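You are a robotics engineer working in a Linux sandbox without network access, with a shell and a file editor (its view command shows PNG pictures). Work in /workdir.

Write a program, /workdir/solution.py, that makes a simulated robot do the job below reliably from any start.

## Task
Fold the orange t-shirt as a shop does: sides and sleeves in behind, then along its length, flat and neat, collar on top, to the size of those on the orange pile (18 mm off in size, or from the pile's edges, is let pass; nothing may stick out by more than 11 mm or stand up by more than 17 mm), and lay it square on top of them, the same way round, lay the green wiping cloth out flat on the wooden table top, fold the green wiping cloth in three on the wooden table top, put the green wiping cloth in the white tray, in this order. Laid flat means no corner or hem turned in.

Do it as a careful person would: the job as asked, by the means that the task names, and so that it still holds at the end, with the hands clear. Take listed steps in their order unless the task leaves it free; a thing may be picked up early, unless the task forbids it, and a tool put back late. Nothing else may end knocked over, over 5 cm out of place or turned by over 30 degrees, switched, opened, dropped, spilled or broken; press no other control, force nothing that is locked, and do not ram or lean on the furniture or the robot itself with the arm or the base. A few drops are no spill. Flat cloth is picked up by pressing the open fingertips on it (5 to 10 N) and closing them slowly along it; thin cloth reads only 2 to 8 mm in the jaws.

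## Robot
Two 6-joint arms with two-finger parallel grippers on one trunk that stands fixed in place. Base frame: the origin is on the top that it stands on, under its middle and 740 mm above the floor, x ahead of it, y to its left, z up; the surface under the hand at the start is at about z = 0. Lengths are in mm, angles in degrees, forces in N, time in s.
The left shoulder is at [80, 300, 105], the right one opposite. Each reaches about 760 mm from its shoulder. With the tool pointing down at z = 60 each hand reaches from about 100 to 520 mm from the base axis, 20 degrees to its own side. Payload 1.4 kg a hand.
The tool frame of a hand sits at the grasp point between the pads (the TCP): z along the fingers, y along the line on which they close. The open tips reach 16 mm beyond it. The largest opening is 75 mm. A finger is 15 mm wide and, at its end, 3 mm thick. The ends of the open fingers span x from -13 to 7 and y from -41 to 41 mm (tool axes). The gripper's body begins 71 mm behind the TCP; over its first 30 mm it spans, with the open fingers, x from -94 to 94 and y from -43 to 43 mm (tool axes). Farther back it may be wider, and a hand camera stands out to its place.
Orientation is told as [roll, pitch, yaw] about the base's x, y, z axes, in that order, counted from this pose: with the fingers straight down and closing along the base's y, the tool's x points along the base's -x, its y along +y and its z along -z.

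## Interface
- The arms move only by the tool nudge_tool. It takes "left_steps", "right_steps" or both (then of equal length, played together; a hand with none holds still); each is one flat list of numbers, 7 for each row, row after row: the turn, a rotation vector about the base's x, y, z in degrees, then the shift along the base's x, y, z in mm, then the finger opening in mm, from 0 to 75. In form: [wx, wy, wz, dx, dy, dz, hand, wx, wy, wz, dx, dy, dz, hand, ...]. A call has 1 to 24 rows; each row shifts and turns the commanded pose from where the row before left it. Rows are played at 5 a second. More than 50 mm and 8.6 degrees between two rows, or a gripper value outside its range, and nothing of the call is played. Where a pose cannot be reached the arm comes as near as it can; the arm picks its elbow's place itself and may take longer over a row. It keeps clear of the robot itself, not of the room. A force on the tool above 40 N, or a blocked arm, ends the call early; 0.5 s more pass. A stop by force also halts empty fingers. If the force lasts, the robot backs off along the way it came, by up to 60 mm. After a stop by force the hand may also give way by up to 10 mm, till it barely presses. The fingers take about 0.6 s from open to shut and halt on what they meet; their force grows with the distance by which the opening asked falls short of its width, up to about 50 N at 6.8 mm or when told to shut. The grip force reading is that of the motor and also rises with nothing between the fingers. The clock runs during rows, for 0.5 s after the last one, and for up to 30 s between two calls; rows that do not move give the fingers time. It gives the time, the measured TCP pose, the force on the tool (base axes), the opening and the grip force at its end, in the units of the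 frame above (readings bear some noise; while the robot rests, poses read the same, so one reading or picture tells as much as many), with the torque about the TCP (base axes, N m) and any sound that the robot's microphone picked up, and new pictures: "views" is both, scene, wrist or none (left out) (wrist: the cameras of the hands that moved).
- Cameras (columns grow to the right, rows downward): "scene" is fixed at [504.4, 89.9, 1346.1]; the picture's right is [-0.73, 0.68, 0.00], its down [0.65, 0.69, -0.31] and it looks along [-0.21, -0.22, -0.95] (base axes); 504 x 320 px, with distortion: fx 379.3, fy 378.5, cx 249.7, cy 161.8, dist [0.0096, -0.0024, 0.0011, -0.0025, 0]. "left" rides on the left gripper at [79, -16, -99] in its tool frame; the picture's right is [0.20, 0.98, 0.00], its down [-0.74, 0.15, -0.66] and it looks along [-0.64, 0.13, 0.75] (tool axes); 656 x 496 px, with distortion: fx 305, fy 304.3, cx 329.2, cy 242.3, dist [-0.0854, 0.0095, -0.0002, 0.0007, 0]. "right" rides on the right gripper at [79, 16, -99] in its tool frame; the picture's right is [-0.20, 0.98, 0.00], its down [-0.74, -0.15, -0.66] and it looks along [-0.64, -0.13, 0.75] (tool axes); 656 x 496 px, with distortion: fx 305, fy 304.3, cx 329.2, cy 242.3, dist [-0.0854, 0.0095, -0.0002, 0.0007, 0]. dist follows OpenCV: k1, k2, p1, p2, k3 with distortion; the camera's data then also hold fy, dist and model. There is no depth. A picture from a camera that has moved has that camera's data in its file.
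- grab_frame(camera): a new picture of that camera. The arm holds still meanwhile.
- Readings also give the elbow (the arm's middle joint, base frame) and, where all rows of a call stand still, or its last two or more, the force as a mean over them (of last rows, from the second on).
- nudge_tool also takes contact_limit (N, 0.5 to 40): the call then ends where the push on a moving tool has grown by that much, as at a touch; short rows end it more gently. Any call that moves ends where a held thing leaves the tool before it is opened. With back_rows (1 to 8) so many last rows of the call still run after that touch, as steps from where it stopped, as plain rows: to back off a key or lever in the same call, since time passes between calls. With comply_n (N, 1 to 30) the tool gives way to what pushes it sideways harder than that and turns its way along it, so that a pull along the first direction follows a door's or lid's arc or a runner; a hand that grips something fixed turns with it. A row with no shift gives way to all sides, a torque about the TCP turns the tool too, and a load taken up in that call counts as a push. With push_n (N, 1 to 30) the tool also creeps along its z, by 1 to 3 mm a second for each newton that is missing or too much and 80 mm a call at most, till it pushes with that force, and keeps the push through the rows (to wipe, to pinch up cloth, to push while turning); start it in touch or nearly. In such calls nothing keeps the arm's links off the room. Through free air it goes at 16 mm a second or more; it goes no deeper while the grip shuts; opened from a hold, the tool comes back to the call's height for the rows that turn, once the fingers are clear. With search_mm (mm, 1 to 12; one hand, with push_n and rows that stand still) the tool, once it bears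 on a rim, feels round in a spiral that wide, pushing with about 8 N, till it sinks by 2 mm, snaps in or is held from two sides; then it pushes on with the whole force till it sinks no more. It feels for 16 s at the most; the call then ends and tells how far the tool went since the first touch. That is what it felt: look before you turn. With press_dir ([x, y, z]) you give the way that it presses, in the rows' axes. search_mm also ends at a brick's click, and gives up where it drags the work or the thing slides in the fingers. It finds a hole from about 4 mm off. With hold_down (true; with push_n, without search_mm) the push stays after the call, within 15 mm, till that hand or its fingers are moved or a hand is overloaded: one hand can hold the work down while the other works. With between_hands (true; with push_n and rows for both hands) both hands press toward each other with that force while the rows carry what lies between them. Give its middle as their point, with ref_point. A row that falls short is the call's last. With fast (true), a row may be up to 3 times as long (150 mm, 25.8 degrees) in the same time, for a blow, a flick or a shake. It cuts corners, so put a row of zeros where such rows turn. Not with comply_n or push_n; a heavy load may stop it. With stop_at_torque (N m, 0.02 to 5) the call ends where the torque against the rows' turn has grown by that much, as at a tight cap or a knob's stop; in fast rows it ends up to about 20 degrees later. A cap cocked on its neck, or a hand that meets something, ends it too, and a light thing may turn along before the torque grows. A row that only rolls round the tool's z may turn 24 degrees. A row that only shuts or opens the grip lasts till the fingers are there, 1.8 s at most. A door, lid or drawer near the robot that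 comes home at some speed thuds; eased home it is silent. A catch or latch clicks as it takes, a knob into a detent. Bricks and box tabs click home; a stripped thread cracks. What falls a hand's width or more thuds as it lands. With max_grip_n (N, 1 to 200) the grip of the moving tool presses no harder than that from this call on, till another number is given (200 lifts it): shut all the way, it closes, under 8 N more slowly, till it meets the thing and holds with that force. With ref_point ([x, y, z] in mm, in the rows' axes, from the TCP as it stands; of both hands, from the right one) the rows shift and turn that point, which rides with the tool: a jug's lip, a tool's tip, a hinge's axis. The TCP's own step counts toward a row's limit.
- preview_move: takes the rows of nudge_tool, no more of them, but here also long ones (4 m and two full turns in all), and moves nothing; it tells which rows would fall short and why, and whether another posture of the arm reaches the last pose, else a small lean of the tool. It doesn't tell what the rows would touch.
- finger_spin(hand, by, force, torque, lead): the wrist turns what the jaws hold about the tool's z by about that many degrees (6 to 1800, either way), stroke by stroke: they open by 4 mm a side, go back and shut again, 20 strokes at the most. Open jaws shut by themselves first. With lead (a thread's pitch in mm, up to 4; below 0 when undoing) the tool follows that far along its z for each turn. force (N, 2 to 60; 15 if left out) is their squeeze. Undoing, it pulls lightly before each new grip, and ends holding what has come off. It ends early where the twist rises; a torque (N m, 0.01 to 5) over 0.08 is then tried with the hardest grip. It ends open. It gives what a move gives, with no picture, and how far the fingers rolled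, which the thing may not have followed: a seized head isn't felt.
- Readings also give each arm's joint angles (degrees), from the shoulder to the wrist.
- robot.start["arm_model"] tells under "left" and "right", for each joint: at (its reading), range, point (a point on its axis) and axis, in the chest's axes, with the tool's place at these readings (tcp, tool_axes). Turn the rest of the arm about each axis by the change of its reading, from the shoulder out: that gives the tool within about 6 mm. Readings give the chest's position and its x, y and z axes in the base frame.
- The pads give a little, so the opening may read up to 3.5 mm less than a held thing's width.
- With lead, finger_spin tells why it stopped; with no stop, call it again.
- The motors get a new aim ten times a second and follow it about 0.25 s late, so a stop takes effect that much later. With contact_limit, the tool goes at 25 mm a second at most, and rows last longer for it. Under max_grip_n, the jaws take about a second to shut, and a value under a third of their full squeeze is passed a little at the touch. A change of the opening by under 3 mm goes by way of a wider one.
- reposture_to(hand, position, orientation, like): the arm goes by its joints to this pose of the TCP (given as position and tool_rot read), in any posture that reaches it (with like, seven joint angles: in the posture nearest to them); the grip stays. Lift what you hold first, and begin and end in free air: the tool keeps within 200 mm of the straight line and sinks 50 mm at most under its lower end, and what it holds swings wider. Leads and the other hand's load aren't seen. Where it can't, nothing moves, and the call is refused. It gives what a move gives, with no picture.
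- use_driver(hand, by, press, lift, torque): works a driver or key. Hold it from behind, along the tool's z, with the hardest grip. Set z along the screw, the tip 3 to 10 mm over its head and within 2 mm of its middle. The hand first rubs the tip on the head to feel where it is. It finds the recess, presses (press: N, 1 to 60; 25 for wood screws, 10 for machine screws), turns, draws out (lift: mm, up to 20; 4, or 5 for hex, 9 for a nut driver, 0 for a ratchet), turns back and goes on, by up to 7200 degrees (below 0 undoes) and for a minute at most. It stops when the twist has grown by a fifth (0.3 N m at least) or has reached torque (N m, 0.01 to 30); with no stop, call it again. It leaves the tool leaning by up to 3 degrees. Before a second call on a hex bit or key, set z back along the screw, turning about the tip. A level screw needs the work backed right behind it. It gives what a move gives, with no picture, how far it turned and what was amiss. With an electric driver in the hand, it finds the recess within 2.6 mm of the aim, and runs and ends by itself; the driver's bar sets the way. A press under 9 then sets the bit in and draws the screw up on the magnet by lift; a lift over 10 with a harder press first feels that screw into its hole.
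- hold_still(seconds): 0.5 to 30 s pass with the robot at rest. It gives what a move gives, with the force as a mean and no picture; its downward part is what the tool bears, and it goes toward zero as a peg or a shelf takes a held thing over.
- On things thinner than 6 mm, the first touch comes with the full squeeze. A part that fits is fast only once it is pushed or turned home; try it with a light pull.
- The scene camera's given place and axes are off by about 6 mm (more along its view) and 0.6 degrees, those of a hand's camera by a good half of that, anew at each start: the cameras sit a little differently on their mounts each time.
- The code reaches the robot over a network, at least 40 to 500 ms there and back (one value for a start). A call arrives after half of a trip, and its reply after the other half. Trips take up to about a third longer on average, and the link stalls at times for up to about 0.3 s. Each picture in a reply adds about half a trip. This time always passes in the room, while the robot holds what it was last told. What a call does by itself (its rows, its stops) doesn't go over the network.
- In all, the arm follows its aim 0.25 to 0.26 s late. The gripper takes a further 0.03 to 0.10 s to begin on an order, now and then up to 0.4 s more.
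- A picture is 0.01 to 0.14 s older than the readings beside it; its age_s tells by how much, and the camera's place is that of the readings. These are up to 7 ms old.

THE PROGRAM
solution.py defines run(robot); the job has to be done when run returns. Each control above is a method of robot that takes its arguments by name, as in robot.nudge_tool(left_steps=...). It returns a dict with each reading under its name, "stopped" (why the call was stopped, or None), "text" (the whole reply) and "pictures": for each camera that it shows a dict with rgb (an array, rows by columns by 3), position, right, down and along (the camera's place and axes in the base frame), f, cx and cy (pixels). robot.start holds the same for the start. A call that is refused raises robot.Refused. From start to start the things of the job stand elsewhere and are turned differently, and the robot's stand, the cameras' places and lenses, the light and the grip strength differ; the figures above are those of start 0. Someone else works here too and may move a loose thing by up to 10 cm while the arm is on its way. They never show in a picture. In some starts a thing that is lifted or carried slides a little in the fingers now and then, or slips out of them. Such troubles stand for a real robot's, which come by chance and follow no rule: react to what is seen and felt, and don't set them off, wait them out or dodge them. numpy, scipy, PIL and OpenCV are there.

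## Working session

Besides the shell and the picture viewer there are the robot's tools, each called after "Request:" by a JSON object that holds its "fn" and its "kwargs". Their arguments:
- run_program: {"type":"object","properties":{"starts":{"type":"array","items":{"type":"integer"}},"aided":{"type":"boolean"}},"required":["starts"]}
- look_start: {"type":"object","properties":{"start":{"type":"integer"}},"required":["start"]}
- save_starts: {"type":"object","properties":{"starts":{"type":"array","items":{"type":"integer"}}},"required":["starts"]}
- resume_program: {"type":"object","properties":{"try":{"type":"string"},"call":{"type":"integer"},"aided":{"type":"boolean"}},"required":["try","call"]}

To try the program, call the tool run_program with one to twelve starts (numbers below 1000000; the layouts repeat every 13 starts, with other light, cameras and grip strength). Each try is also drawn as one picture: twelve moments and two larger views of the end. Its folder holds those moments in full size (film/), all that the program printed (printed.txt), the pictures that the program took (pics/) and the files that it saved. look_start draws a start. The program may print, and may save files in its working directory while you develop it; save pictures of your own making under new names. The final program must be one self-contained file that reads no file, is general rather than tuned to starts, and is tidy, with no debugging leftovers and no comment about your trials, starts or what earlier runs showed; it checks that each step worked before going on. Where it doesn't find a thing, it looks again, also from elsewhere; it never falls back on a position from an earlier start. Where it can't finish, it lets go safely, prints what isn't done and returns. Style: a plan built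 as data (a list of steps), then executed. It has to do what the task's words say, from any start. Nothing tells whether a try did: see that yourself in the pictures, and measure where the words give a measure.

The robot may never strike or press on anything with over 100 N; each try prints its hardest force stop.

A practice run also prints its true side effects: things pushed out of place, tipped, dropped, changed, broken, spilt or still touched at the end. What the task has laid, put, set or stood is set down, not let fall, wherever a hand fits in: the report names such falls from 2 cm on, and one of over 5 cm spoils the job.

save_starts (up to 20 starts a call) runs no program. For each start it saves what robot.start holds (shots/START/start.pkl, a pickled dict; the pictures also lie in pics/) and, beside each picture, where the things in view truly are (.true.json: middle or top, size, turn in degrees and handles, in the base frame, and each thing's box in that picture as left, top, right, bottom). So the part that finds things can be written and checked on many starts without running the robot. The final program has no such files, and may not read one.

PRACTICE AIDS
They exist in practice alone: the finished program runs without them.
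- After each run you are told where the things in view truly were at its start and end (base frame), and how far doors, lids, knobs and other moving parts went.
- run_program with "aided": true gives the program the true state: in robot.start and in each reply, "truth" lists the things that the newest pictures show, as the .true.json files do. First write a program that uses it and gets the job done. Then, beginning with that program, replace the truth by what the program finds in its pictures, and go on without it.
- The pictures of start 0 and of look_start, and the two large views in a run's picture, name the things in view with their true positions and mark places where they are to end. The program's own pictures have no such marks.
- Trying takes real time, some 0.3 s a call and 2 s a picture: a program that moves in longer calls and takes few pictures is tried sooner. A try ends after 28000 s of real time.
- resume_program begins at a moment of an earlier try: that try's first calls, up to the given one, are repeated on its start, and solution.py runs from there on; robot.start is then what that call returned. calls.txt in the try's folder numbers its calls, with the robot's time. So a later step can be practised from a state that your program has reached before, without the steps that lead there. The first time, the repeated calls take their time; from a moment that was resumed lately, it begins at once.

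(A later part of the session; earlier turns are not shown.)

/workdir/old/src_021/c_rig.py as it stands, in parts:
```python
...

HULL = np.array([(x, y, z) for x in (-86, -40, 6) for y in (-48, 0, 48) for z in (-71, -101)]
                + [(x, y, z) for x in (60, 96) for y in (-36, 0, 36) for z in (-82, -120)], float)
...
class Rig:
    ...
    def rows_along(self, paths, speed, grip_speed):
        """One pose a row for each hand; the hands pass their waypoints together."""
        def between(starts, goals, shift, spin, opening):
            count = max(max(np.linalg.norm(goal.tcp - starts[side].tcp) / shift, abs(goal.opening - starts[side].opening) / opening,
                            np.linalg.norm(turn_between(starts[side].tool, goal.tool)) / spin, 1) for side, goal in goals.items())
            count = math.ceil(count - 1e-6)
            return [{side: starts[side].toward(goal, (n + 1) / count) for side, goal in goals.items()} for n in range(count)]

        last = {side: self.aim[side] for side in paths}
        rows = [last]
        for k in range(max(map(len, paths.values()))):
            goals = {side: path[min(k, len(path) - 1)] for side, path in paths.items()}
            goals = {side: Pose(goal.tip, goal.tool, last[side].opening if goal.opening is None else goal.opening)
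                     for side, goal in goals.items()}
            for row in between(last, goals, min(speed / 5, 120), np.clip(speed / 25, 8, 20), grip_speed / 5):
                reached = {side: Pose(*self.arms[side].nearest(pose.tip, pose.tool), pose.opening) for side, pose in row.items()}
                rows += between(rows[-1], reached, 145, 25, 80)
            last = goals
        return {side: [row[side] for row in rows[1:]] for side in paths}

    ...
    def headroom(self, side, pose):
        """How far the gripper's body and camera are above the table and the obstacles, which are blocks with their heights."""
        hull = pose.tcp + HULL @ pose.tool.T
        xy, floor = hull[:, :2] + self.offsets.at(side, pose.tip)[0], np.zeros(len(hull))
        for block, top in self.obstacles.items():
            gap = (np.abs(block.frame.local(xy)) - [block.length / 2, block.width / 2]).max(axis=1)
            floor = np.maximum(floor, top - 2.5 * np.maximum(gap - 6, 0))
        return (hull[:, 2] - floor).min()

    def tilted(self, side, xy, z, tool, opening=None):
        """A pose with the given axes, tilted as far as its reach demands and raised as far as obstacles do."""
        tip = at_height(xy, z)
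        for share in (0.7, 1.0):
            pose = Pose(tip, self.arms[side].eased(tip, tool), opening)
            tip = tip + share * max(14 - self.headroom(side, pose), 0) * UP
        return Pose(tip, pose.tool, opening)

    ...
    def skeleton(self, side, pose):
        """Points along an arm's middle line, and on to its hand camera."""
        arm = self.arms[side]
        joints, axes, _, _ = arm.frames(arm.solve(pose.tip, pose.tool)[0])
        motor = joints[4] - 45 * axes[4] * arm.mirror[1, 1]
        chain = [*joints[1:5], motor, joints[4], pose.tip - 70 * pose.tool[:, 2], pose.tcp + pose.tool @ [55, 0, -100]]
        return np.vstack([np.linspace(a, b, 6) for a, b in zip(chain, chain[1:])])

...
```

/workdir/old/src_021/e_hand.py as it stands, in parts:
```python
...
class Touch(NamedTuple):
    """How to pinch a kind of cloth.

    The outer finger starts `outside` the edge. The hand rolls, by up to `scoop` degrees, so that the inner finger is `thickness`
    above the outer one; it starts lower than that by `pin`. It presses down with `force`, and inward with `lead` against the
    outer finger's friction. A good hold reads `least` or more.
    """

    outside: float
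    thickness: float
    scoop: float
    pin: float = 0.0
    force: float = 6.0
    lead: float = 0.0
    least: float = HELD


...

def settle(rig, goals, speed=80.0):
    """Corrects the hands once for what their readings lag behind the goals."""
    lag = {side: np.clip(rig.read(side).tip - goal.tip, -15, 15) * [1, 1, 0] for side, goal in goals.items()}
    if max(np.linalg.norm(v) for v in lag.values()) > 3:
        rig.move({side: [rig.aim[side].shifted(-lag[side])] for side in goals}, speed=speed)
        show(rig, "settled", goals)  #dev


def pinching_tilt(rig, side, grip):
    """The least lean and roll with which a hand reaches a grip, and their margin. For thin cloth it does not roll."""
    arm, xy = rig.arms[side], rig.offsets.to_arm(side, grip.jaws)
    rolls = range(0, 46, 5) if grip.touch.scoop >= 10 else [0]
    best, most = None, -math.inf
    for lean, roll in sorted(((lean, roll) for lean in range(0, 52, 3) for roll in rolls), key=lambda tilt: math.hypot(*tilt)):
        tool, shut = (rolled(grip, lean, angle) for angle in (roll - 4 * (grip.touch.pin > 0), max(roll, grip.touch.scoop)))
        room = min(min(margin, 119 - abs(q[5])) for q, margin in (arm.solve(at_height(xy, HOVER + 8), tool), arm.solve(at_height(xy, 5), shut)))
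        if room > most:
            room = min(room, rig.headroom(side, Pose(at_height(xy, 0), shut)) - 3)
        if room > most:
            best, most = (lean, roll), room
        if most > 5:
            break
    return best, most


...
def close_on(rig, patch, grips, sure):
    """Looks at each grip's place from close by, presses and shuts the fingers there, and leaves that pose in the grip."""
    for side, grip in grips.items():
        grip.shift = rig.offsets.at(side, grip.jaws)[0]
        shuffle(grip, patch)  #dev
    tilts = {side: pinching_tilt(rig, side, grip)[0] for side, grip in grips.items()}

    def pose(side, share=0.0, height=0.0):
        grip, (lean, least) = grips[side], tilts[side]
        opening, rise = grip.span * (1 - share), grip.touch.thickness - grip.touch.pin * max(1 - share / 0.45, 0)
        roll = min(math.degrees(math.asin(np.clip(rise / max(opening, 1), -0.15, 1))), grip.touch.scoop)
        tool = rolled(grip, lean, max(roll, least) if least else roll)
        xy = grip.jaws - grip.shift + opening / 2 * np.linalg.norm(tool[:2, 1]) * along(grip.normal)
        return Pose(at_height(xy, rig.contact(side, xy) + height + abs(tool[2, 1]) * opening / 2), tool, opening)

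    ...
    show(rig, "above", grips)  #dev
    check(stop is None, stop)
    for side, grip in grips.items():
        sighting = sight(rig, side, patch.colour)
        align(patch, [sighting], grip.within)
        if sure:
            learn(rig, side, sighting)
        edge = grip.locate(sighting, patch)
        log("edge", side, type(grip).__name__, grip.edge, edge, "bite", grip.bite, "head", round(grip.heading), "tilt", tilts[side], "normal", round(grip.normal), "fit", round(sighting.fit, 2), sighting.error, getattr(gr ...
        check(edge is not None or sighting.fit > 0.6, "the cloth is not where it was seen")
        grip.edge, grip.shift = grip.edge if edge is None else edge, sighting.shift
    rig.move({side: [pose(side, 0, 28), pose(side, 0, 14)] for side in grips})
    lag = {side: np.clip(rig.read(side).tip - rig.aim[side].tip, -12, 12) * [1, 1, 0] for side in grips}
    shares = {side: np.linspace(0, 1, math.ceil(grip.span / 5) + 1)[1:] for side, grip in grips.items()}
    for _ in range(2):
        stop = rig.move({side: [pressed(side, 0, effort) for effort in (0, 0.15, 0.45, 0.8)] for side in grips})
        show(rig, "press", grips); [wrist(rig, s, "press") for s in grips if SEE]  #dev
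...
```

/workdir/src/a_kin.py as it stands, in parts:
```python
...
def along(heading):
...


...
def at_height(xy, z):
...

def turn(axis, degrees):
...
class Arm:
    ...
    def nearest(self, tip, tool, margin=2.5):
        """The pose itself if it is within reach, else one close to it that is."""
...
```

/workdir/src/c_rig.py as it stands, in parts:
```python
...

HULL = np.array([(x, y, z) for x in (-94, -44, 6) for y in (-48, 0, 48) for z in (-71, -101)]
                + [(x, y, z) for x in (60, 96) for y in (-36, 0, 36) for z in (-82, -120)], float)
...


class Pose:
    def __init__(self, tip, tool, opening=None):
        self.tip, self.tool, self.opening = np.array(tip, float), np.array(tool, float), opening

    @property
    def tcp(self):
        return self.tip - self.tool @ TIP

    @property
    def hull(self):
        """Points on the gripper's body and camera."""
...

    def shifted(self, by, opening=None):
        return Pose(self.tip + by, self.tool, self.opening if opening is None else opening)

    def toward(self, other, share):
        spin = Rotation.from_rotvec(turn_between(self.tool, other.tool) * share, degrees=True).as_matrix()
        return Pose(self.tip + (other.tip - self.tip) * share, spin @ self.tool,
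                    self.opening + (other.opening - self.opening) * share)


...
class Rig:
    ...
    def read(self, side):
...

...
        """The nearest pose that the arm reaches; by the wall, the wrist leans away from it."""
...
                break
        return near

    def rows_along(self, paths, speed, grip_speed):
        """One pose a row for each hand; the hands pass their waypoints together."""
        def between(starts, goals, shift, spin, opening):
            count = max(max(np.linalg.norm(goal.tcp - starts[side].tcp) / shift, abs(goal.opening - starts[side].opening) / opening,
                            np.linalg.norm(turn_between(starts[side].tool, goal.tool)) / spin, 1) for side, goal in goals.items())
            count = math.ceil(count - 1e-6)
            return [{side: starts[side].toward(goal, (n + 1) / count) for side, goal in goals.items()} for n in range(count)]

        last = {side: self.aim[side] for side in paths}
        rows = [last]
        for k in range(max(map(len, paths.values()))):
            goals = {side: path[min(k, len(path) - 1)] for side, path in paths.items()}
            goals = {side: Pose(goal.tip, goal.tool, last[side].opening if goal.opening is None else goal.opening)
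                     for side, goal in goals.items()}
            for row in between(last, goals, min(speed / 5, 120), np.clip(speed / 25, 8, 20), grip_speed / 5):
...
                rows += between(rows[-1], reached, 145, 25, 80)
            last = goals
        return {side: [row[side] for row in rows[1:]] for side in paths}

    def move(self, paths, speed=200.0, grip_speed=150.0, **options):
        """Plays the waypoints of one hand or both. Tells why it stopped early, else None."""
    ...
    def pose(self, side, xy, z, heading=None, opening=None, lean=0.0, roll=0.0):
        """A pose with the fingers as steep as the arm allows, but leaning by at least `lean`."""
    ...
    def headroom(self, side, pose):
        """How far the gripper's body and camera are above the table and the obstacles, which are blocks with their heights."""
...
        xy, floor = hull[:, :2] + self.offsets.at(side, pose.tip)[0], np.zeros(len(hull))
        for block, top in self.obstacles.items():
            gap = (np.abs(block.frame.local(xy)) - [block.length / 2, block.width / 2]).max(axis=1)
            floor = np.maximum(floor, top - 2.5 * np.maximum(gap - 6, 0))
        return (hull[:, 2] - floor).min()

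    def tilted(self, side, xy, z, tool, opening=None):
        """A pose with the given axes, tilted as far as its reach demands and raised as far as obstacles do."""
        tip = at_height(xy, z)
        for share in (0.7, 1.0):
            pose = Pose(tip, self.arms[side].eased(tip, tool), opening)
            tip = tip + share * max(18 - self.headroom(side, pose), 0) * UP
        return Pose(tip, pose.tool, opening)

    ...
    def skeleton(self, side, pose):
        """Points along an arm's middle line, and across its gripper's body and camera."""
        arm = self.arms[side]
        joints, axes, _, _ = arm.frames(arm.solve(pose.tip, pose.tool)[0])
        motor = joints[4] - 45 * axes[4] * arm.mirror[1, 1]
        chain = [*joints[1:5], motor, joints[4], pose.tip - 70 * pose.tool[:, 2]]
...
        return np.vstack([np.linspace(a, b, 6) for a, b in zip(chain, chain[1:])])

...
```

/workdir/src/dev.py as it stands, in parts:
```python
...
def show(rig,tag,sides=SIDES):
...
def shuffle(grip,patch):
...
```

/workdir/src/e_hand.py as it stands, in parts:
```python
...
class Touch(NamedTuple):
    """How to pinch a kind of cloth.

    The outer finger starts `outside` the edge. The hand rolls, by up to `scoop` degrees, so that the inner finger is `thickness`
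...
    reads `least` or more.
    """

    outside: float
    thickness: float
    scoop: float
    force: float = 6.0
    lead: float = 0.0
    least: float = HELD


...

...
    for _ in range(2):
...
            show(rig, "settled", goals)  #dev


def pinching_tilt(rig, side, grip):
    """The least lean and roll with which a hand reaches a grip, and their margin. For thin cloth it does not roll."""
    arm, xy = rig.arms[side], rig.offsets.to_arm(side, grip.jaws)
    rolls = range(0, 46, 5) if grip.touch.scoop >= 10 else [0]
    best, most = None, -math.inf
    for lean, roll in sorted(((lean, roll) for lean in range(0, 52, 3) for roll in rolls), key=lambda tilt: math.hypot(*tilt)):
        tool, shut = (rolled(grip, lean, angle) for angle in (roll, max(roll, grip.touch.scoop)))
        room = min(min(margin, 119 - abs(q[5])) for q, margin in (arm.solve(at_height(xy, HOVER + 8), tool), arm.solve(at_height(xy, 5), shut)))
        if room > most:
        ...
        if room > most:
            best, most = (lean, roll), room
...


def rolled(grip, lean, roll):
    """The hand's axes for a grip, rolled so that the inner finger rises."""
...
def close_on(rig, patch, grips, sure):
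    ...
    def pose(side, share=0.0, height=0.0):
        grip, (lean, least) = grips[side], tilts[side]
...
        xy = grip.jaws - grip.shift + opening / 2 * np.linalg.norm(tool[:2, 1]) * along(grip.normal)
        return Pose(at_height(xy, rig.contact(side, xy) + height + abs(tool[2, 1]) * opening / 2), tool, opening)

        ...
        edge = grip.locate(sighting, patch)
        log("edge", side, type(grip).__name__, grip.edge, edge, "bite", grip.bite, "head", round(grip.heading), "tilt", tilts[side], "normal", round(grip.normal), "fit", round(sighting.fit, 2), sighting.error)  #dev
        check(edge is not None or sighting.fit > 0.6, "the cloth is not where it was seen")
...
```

View /workdir/v/a.png

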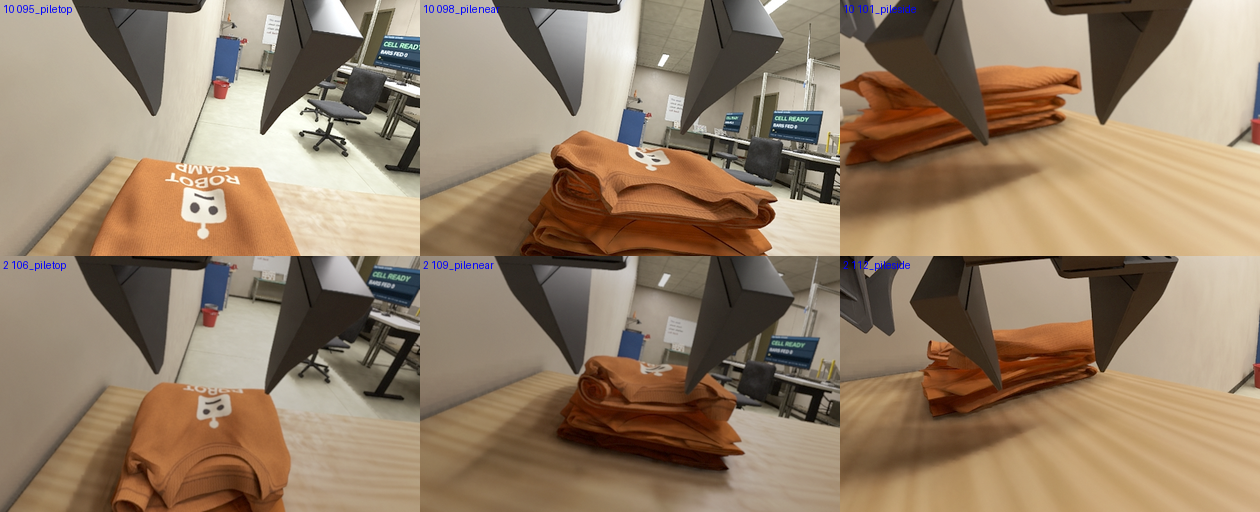

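```bash
cd /workdir && diff -rq src old/src_021; python3 - <<'EOF'
import re
def sub(path, old, new, count=1):
    s=open(path).read(); assert old in s, (path, old[:60]); open(path,'w').write(s.replace(old,new,count))
c='src/c_rig.py'
sub(c,"for x in (-86, -40, 6)","for x in (-94, -44, 6)")
sub(c,"for z in (-82, -120)], float)\n","for z in (-82, -120)], float)\nWALL_Y = 425.0\n")
sub(c,"""                reached = {side: Pose(*self.arms[side].nearest(pose.tip, pose.tool), pose.opening) for side, pose in row.items()}
""","""                reached = {side: self.feasible(side, pose) for side, pose in row.items()}
""")
sub(c,"""    def rows_along(self, paths""","""    def feasible(self, side, pose):
        \"\"\"The nearest pose that the arm reaches; by the wall, the wrist leans away from it.\"\"\"
        for lean in range(0, 41, 4):
            near = Pose(*self.arms[side].nearest(pose.tip, turn([1, 0, 0], lean) @ pose.tool), pose.opening)
            if near.tip[1] < 250 or max(self.skeleton(side, near)[:, 1].max() + 30, near.hull[:, 1].max()) < WALL_Y:
                break
        return near

    def rows_along(self, paths""")
sub(c,"""    def shifted(self, by, opening=None):""","""    @property
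    def hull(self):
        \"\"\"Points on the gripper's body and camera.\"\"\"
        return self.tcp + HULL @ self.tool.T

    def shifted(self, by, opening=None):""")
sub(c,"hull = pose.tcp + HULL @ pose.tool.T\n","hull = pose.hull\n")
sub(c,"max(14 - self.headroom","max(18 - self.headroom")
sub(c,"pose.tip - 70 * pose.tool[:, 2], pose.tcp + pose.tool @ [55, 0, -100]]","pose.tip - 70 * pose.tool[:, 2]]\n        chain += [pose.tcp + pose.tool @ corner for corner in ((55, 0, -100), (-22, 0, -95))]")
sub(c,'"""Points along an arm\'s middle line, and on to its hand camera."""','"""Points along an arm\'s middle line, and across its gripper\'s body and camera."""')

e='src/e_hand.py'
sub(e,"""    above the outer one; it starts lower than that by `pin`. It presses down with `force`, and inward with `lead` against the
    outer finger's friction. A good hold reads `least` or more.""","""    above the outer one. It presses down with `force`, and inward with `lead` against the outer finger's friction. A good hold
    reads `least` or more.""")
sub(e,"    pin: float = 0.0\n","")
sub(e,"for angle in (roll - 4 * (grip.touch.pin > 0), max(roll, grip.touch.scoop)))","for angle in (roll, max(roll, grip.touch.scoop)))")
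sub(e,"""        opening, rise = grip.span * (1 - share), grip.touch.thickness - grip.touch.pin * max(1 - share / 0.45, 0)
        roll = min(math.degrees(math.asin(np.clip(rise / max(opening, 1), -0.15, 1))), grip.touch.scoop)
        tool = rolled(grip, lean, max(roll, least) if least else roll)
""","""        opening = grip.span * (1 - share)
        roll = min(math.degrees(math.asin(np.clip(grip.touch.thickness / max(opening, 1), 0, 1))), grip.touch.scoop)
        tool = rolled(grip, lean, max(roll, least))
""")
sub(e,"        shuffle(grip, patch)  #dev\n","")
sub(e,""", sighting.error, getattr(grip, "kind", ""))""",", sighting.error)")
sub(e,'''def settle(rig, goals, speed=80.0):
    """Corrects the hands once for what their readings lag behind the goals."""
    lag = {side: np.clip(rig.read(side).tip - goal.tip, -15, 15) * [1, 1, 0] for side, goal in goals.items()}
    if max(np.linalg.norm(v) for v in lag.values()) > 3:
        rig.move({side: [rig.aim[side].shifted(-lag[side])] for side in goals}, speed=speed)
        show(rig, "settled", goals)  #dev
''','''def settle(rig, goals, ahead):
    """Corrects the hands for what their readings lag behind the goals, along the direction `ahead`."""
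    way = at_height(along(ahead), 0)
    for _ in range(2):
        lag = {side: np.clip((rig.read(side).tip - goal.tip) @ way, -15, 15) for side, goal in goals.items()}
        if max(map(abs, lag.values())) > 2.5:
            rig.move({side: [rig.aim[side].shifted(-lag[side] * way)] for side in goals}, speed=80)
            show(rig, "settled", goals)  #dev
''')
EOF
grep -n "settle(" src/[c-h]_*.py; grep -h "settled" runs/021_start{0,2,4,5,10}/log.txt | cut -c1-220 | head -12;  grep -h -B1 "settled" runs/021_start{2,10}/log.txt | cut -c1-220 | head -12
```

```text
src/e_hand.py:162:def settle(rig, goals, ahead):
src/e_hand.py:367:    settle(rig, {side: laid(side, 0, drop) for side in grips})
src/f_shirt.py:190:    settle(rig, {side: pose(side, 1) for side in SIDES})
src/g_green.py:307:    settle(rig, {side: pose(side, 1) for side in SIDES})
 48 settled  t=67.2 |l [611.7 -70.2  36. ] err[-2.1 -2.4  7.2] rot[-1.  -0.4 -0.3] F[-2.9  1.7  0.1] w4.3 |r [ 649.9 -216.9   37.1] err[-0.4 -0.7  8.4] rot[ 0.3 -0.4  0.3] F[-1.  -0.5  0.3] w3.7 
 84 settled  t=116.9 |l [510.4 221.2  57.4] err[ 4.4 -3.7 -2.6] rot[-0.4 -0.5  0.2] F[ 5.2 -0.2  1.9] w4.8 |r [494.2  45.4  55.6] err[ 0.8 -2.  -6.3] rot[-0.2  0.8  0. ] F[2.  0.7 0.1] w2.9 
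 48 settled  t=69.2 |l [613.1 -80.8  43. ] err[ -7.8 -13.9  14.9] rot[-1.8 -0.4 -1.5] F[-3.9  1.3 -0.2] w2.6 |r [ 633.4 -220.4   34.3] err[-2.9  5.5  5.6] rot[0.5 0.  0.8] F[0.1 1.5 0.6] w2.5 
 95 settled  t=132.6 |l [501.6 299.2  60.4] err[ 4.5 -3.5  0.4] rot[-0.8 -0.4  0.2] F[4.1 0.6 0.2] w3.9 |r [530.  118.9  54.4] err[ 2.8 -2.  -9. ] rot[-0.4  0.5 -0.5] F[3.5 1.7 0.8] w3.2 
 45 settled  t=73.3 |l [638.8 -63.1  34.5] err[-6.5 -6.1  4.2] rot[-0.8  0.  -1. ] F[-5.2  1.6  0.3] w2.5 |r [ 653.4 -231.7   36.1] err[-1.9  1.   7.3] rot[ 0.6 -0.5  0.4] F[-4.1  0.8  0. ] w3.5 
 81 settled  t=128.8 |l [517.5 229.6  57.5] err[ 4.1  0.7 -3. ] rot[-0.2 -0.   0.3] F[ 3.3 -0.1  0.8] w3.5 |r [519.4  37.6  62. ] err[ 6.2 -1.4 -0.6] rot[ 0.3 -0.7 -0.3] F[4.  0.8 1. ] w2.8 
 45 settled  t=73.0 |l [610.7 -47.5  39.4] err[-5.  -6.4 10.8] rot[-0.7 -0.2 -0.8] F[-1.5  0.3 -0.8] w2.2 |r [ 665.1 -202.6   36.5] err[-0.3 -0.4  7.7] rot[ 0.6 -0.5  0.3] F[-4.5  1.1 -0.1] w3.9 
 81 settled  t=128.8 |l [476.5 228.7  61.7] err[12.4  0.4  1.6] rot[-0.6 -2.4  0.2] F[4.1 1.1 1.7] w5.1 |r [514.5  55.4  58.8] err[ 3.3 -0.5 -3.9] rot[ 0.3 -0.3 -0.4] F[3.4 0.7 0.8] w3.4 
 48 settled  t=79.4 |l [602.2 -43.1  37.3] err[-3.5 -5.6  8.5] rot[-0.8 -0.2 -0.6] F[-3.4  1.7 -0.6] w3.0 |r [ 650.3 -199.1   36.8] err[-1.7 -0.8  8. ] rot[ 0.5 -0.5  0.5] F[-1.5  0.   0.3] w3.0 
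 84 settled  t=138.5 |l [486.8 306.1  59.3] err[ 6.  -2.3 -1. ] rot[-0.6 -0.7  0.2] F[3.4 0.2 0.4] w4.6 |r [509.4 130.6  64.9] err[8.7 1.6 1. ] rot[ 0.8 -1.  -0.7] F[4.6 2.5 1.8] w3.9 
 47 carry    t=68.3 |l [604.1 -82.5  41.3] err[-3.7 -7.3 13.1] rot[-1.8 -0.4 -1.4] F[-4.6  1.5  1.3] w2.6 |r [ 633.7 -219.4   42.8] err[-1.3  3.2 14.1] rot[ 0.5 -1.   0.8] F[0.8 0.6 0.9] w2.5 
 48 settled  t=69.2 |l [613.1 -80.8  43. ] err[ -7.8 -13.9  14.9] rot[-1.8 -0.4 -1.5] F[-3.9  1.3 -0.2] w2.6 |r [ 633.4 -220.4   34.3] err[-2.9  5.5  5.6] rot[0.5 0.  0.8] F[0.1 1.5 0.6] w2.5 
--
 94 carry    t=131.8 |l [522.4 302.3  58.6] err[12.6 -0.2 -1.4] rot[-0.5 -2.4  0.5] F[3.7 0.8 0.5] w3.9 |r [538.4 120.5  67.8] err[ 5.6 -0.2  4.4] rot[ 0.5 -0.9 -0.8] F[ 2.4  2.  -0.5] w3.2 
 95 settled  t=132.6 |l [501.6 299.2  60.4] err[ 4.5 -3.5  0.4] rot[-0.8 -0.4  0.2] F[4.1 0.6 0.2] w3.9 |r [530.  118.9  54.4] err[ 2.8 -2.  -9. ] rot[-0.4  0.5 -0.5] F[3.5 1.7 0.8] w3.2 
--
 47 carry    t=78.3 |l [593.3 -41.1  33.3] err[-1.6 -1.3  4.5] rot[-0.7  0.2 -0.3] F[-4.3  2.3 -0.8] w3.0 |r [ 651.3 -199.2   39.6] err[-0.4 -0.5 10.8] rot[ 0.5 -0.8  0.6] F[ 3.1 -0.6  0.5] w3.0 
 48 settled  t=79.4 |l [602.2 -43.1  37.3] err[-3.5 -5.6  8.5] rot[-0.8 -0.2 -0.6] F[-3.4  1.7 -0.6] w3.0 |r [ 650.3 -199.1   36.8] err[-1.7 -0.8  8. ] rot[ 0.5 -0.5  0.5] F[-1.5  0.   0.3] w3.0 
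--
 83 carry    t=137.6 |l [492.8 306.1  58.9] err[ 6.  -1.1 -1.4] rot[-0.6 -0.8  0.2] F[3.8 0.6 0.4] w4.6 |r [516.9 133.6  66.4] err[8.1 2.3 2.5] rot[ 1.  -1.2 -0.9] F[3.2 3.  0.8] w3.9 
 84 settled  t=138.5 |l [486.8 306.1  59.3] err[ 6.  -2.3 -1. ] rot[-0.6 -0.7  0.2] F[3.4 0.2 0.4] w4.6 |r [509.4 130.6  64.9] err[8.7 1.6 1. ] rot[ 0.8 -1.  -0.7] F[4.6 2.5 1.8] w3.9 
```

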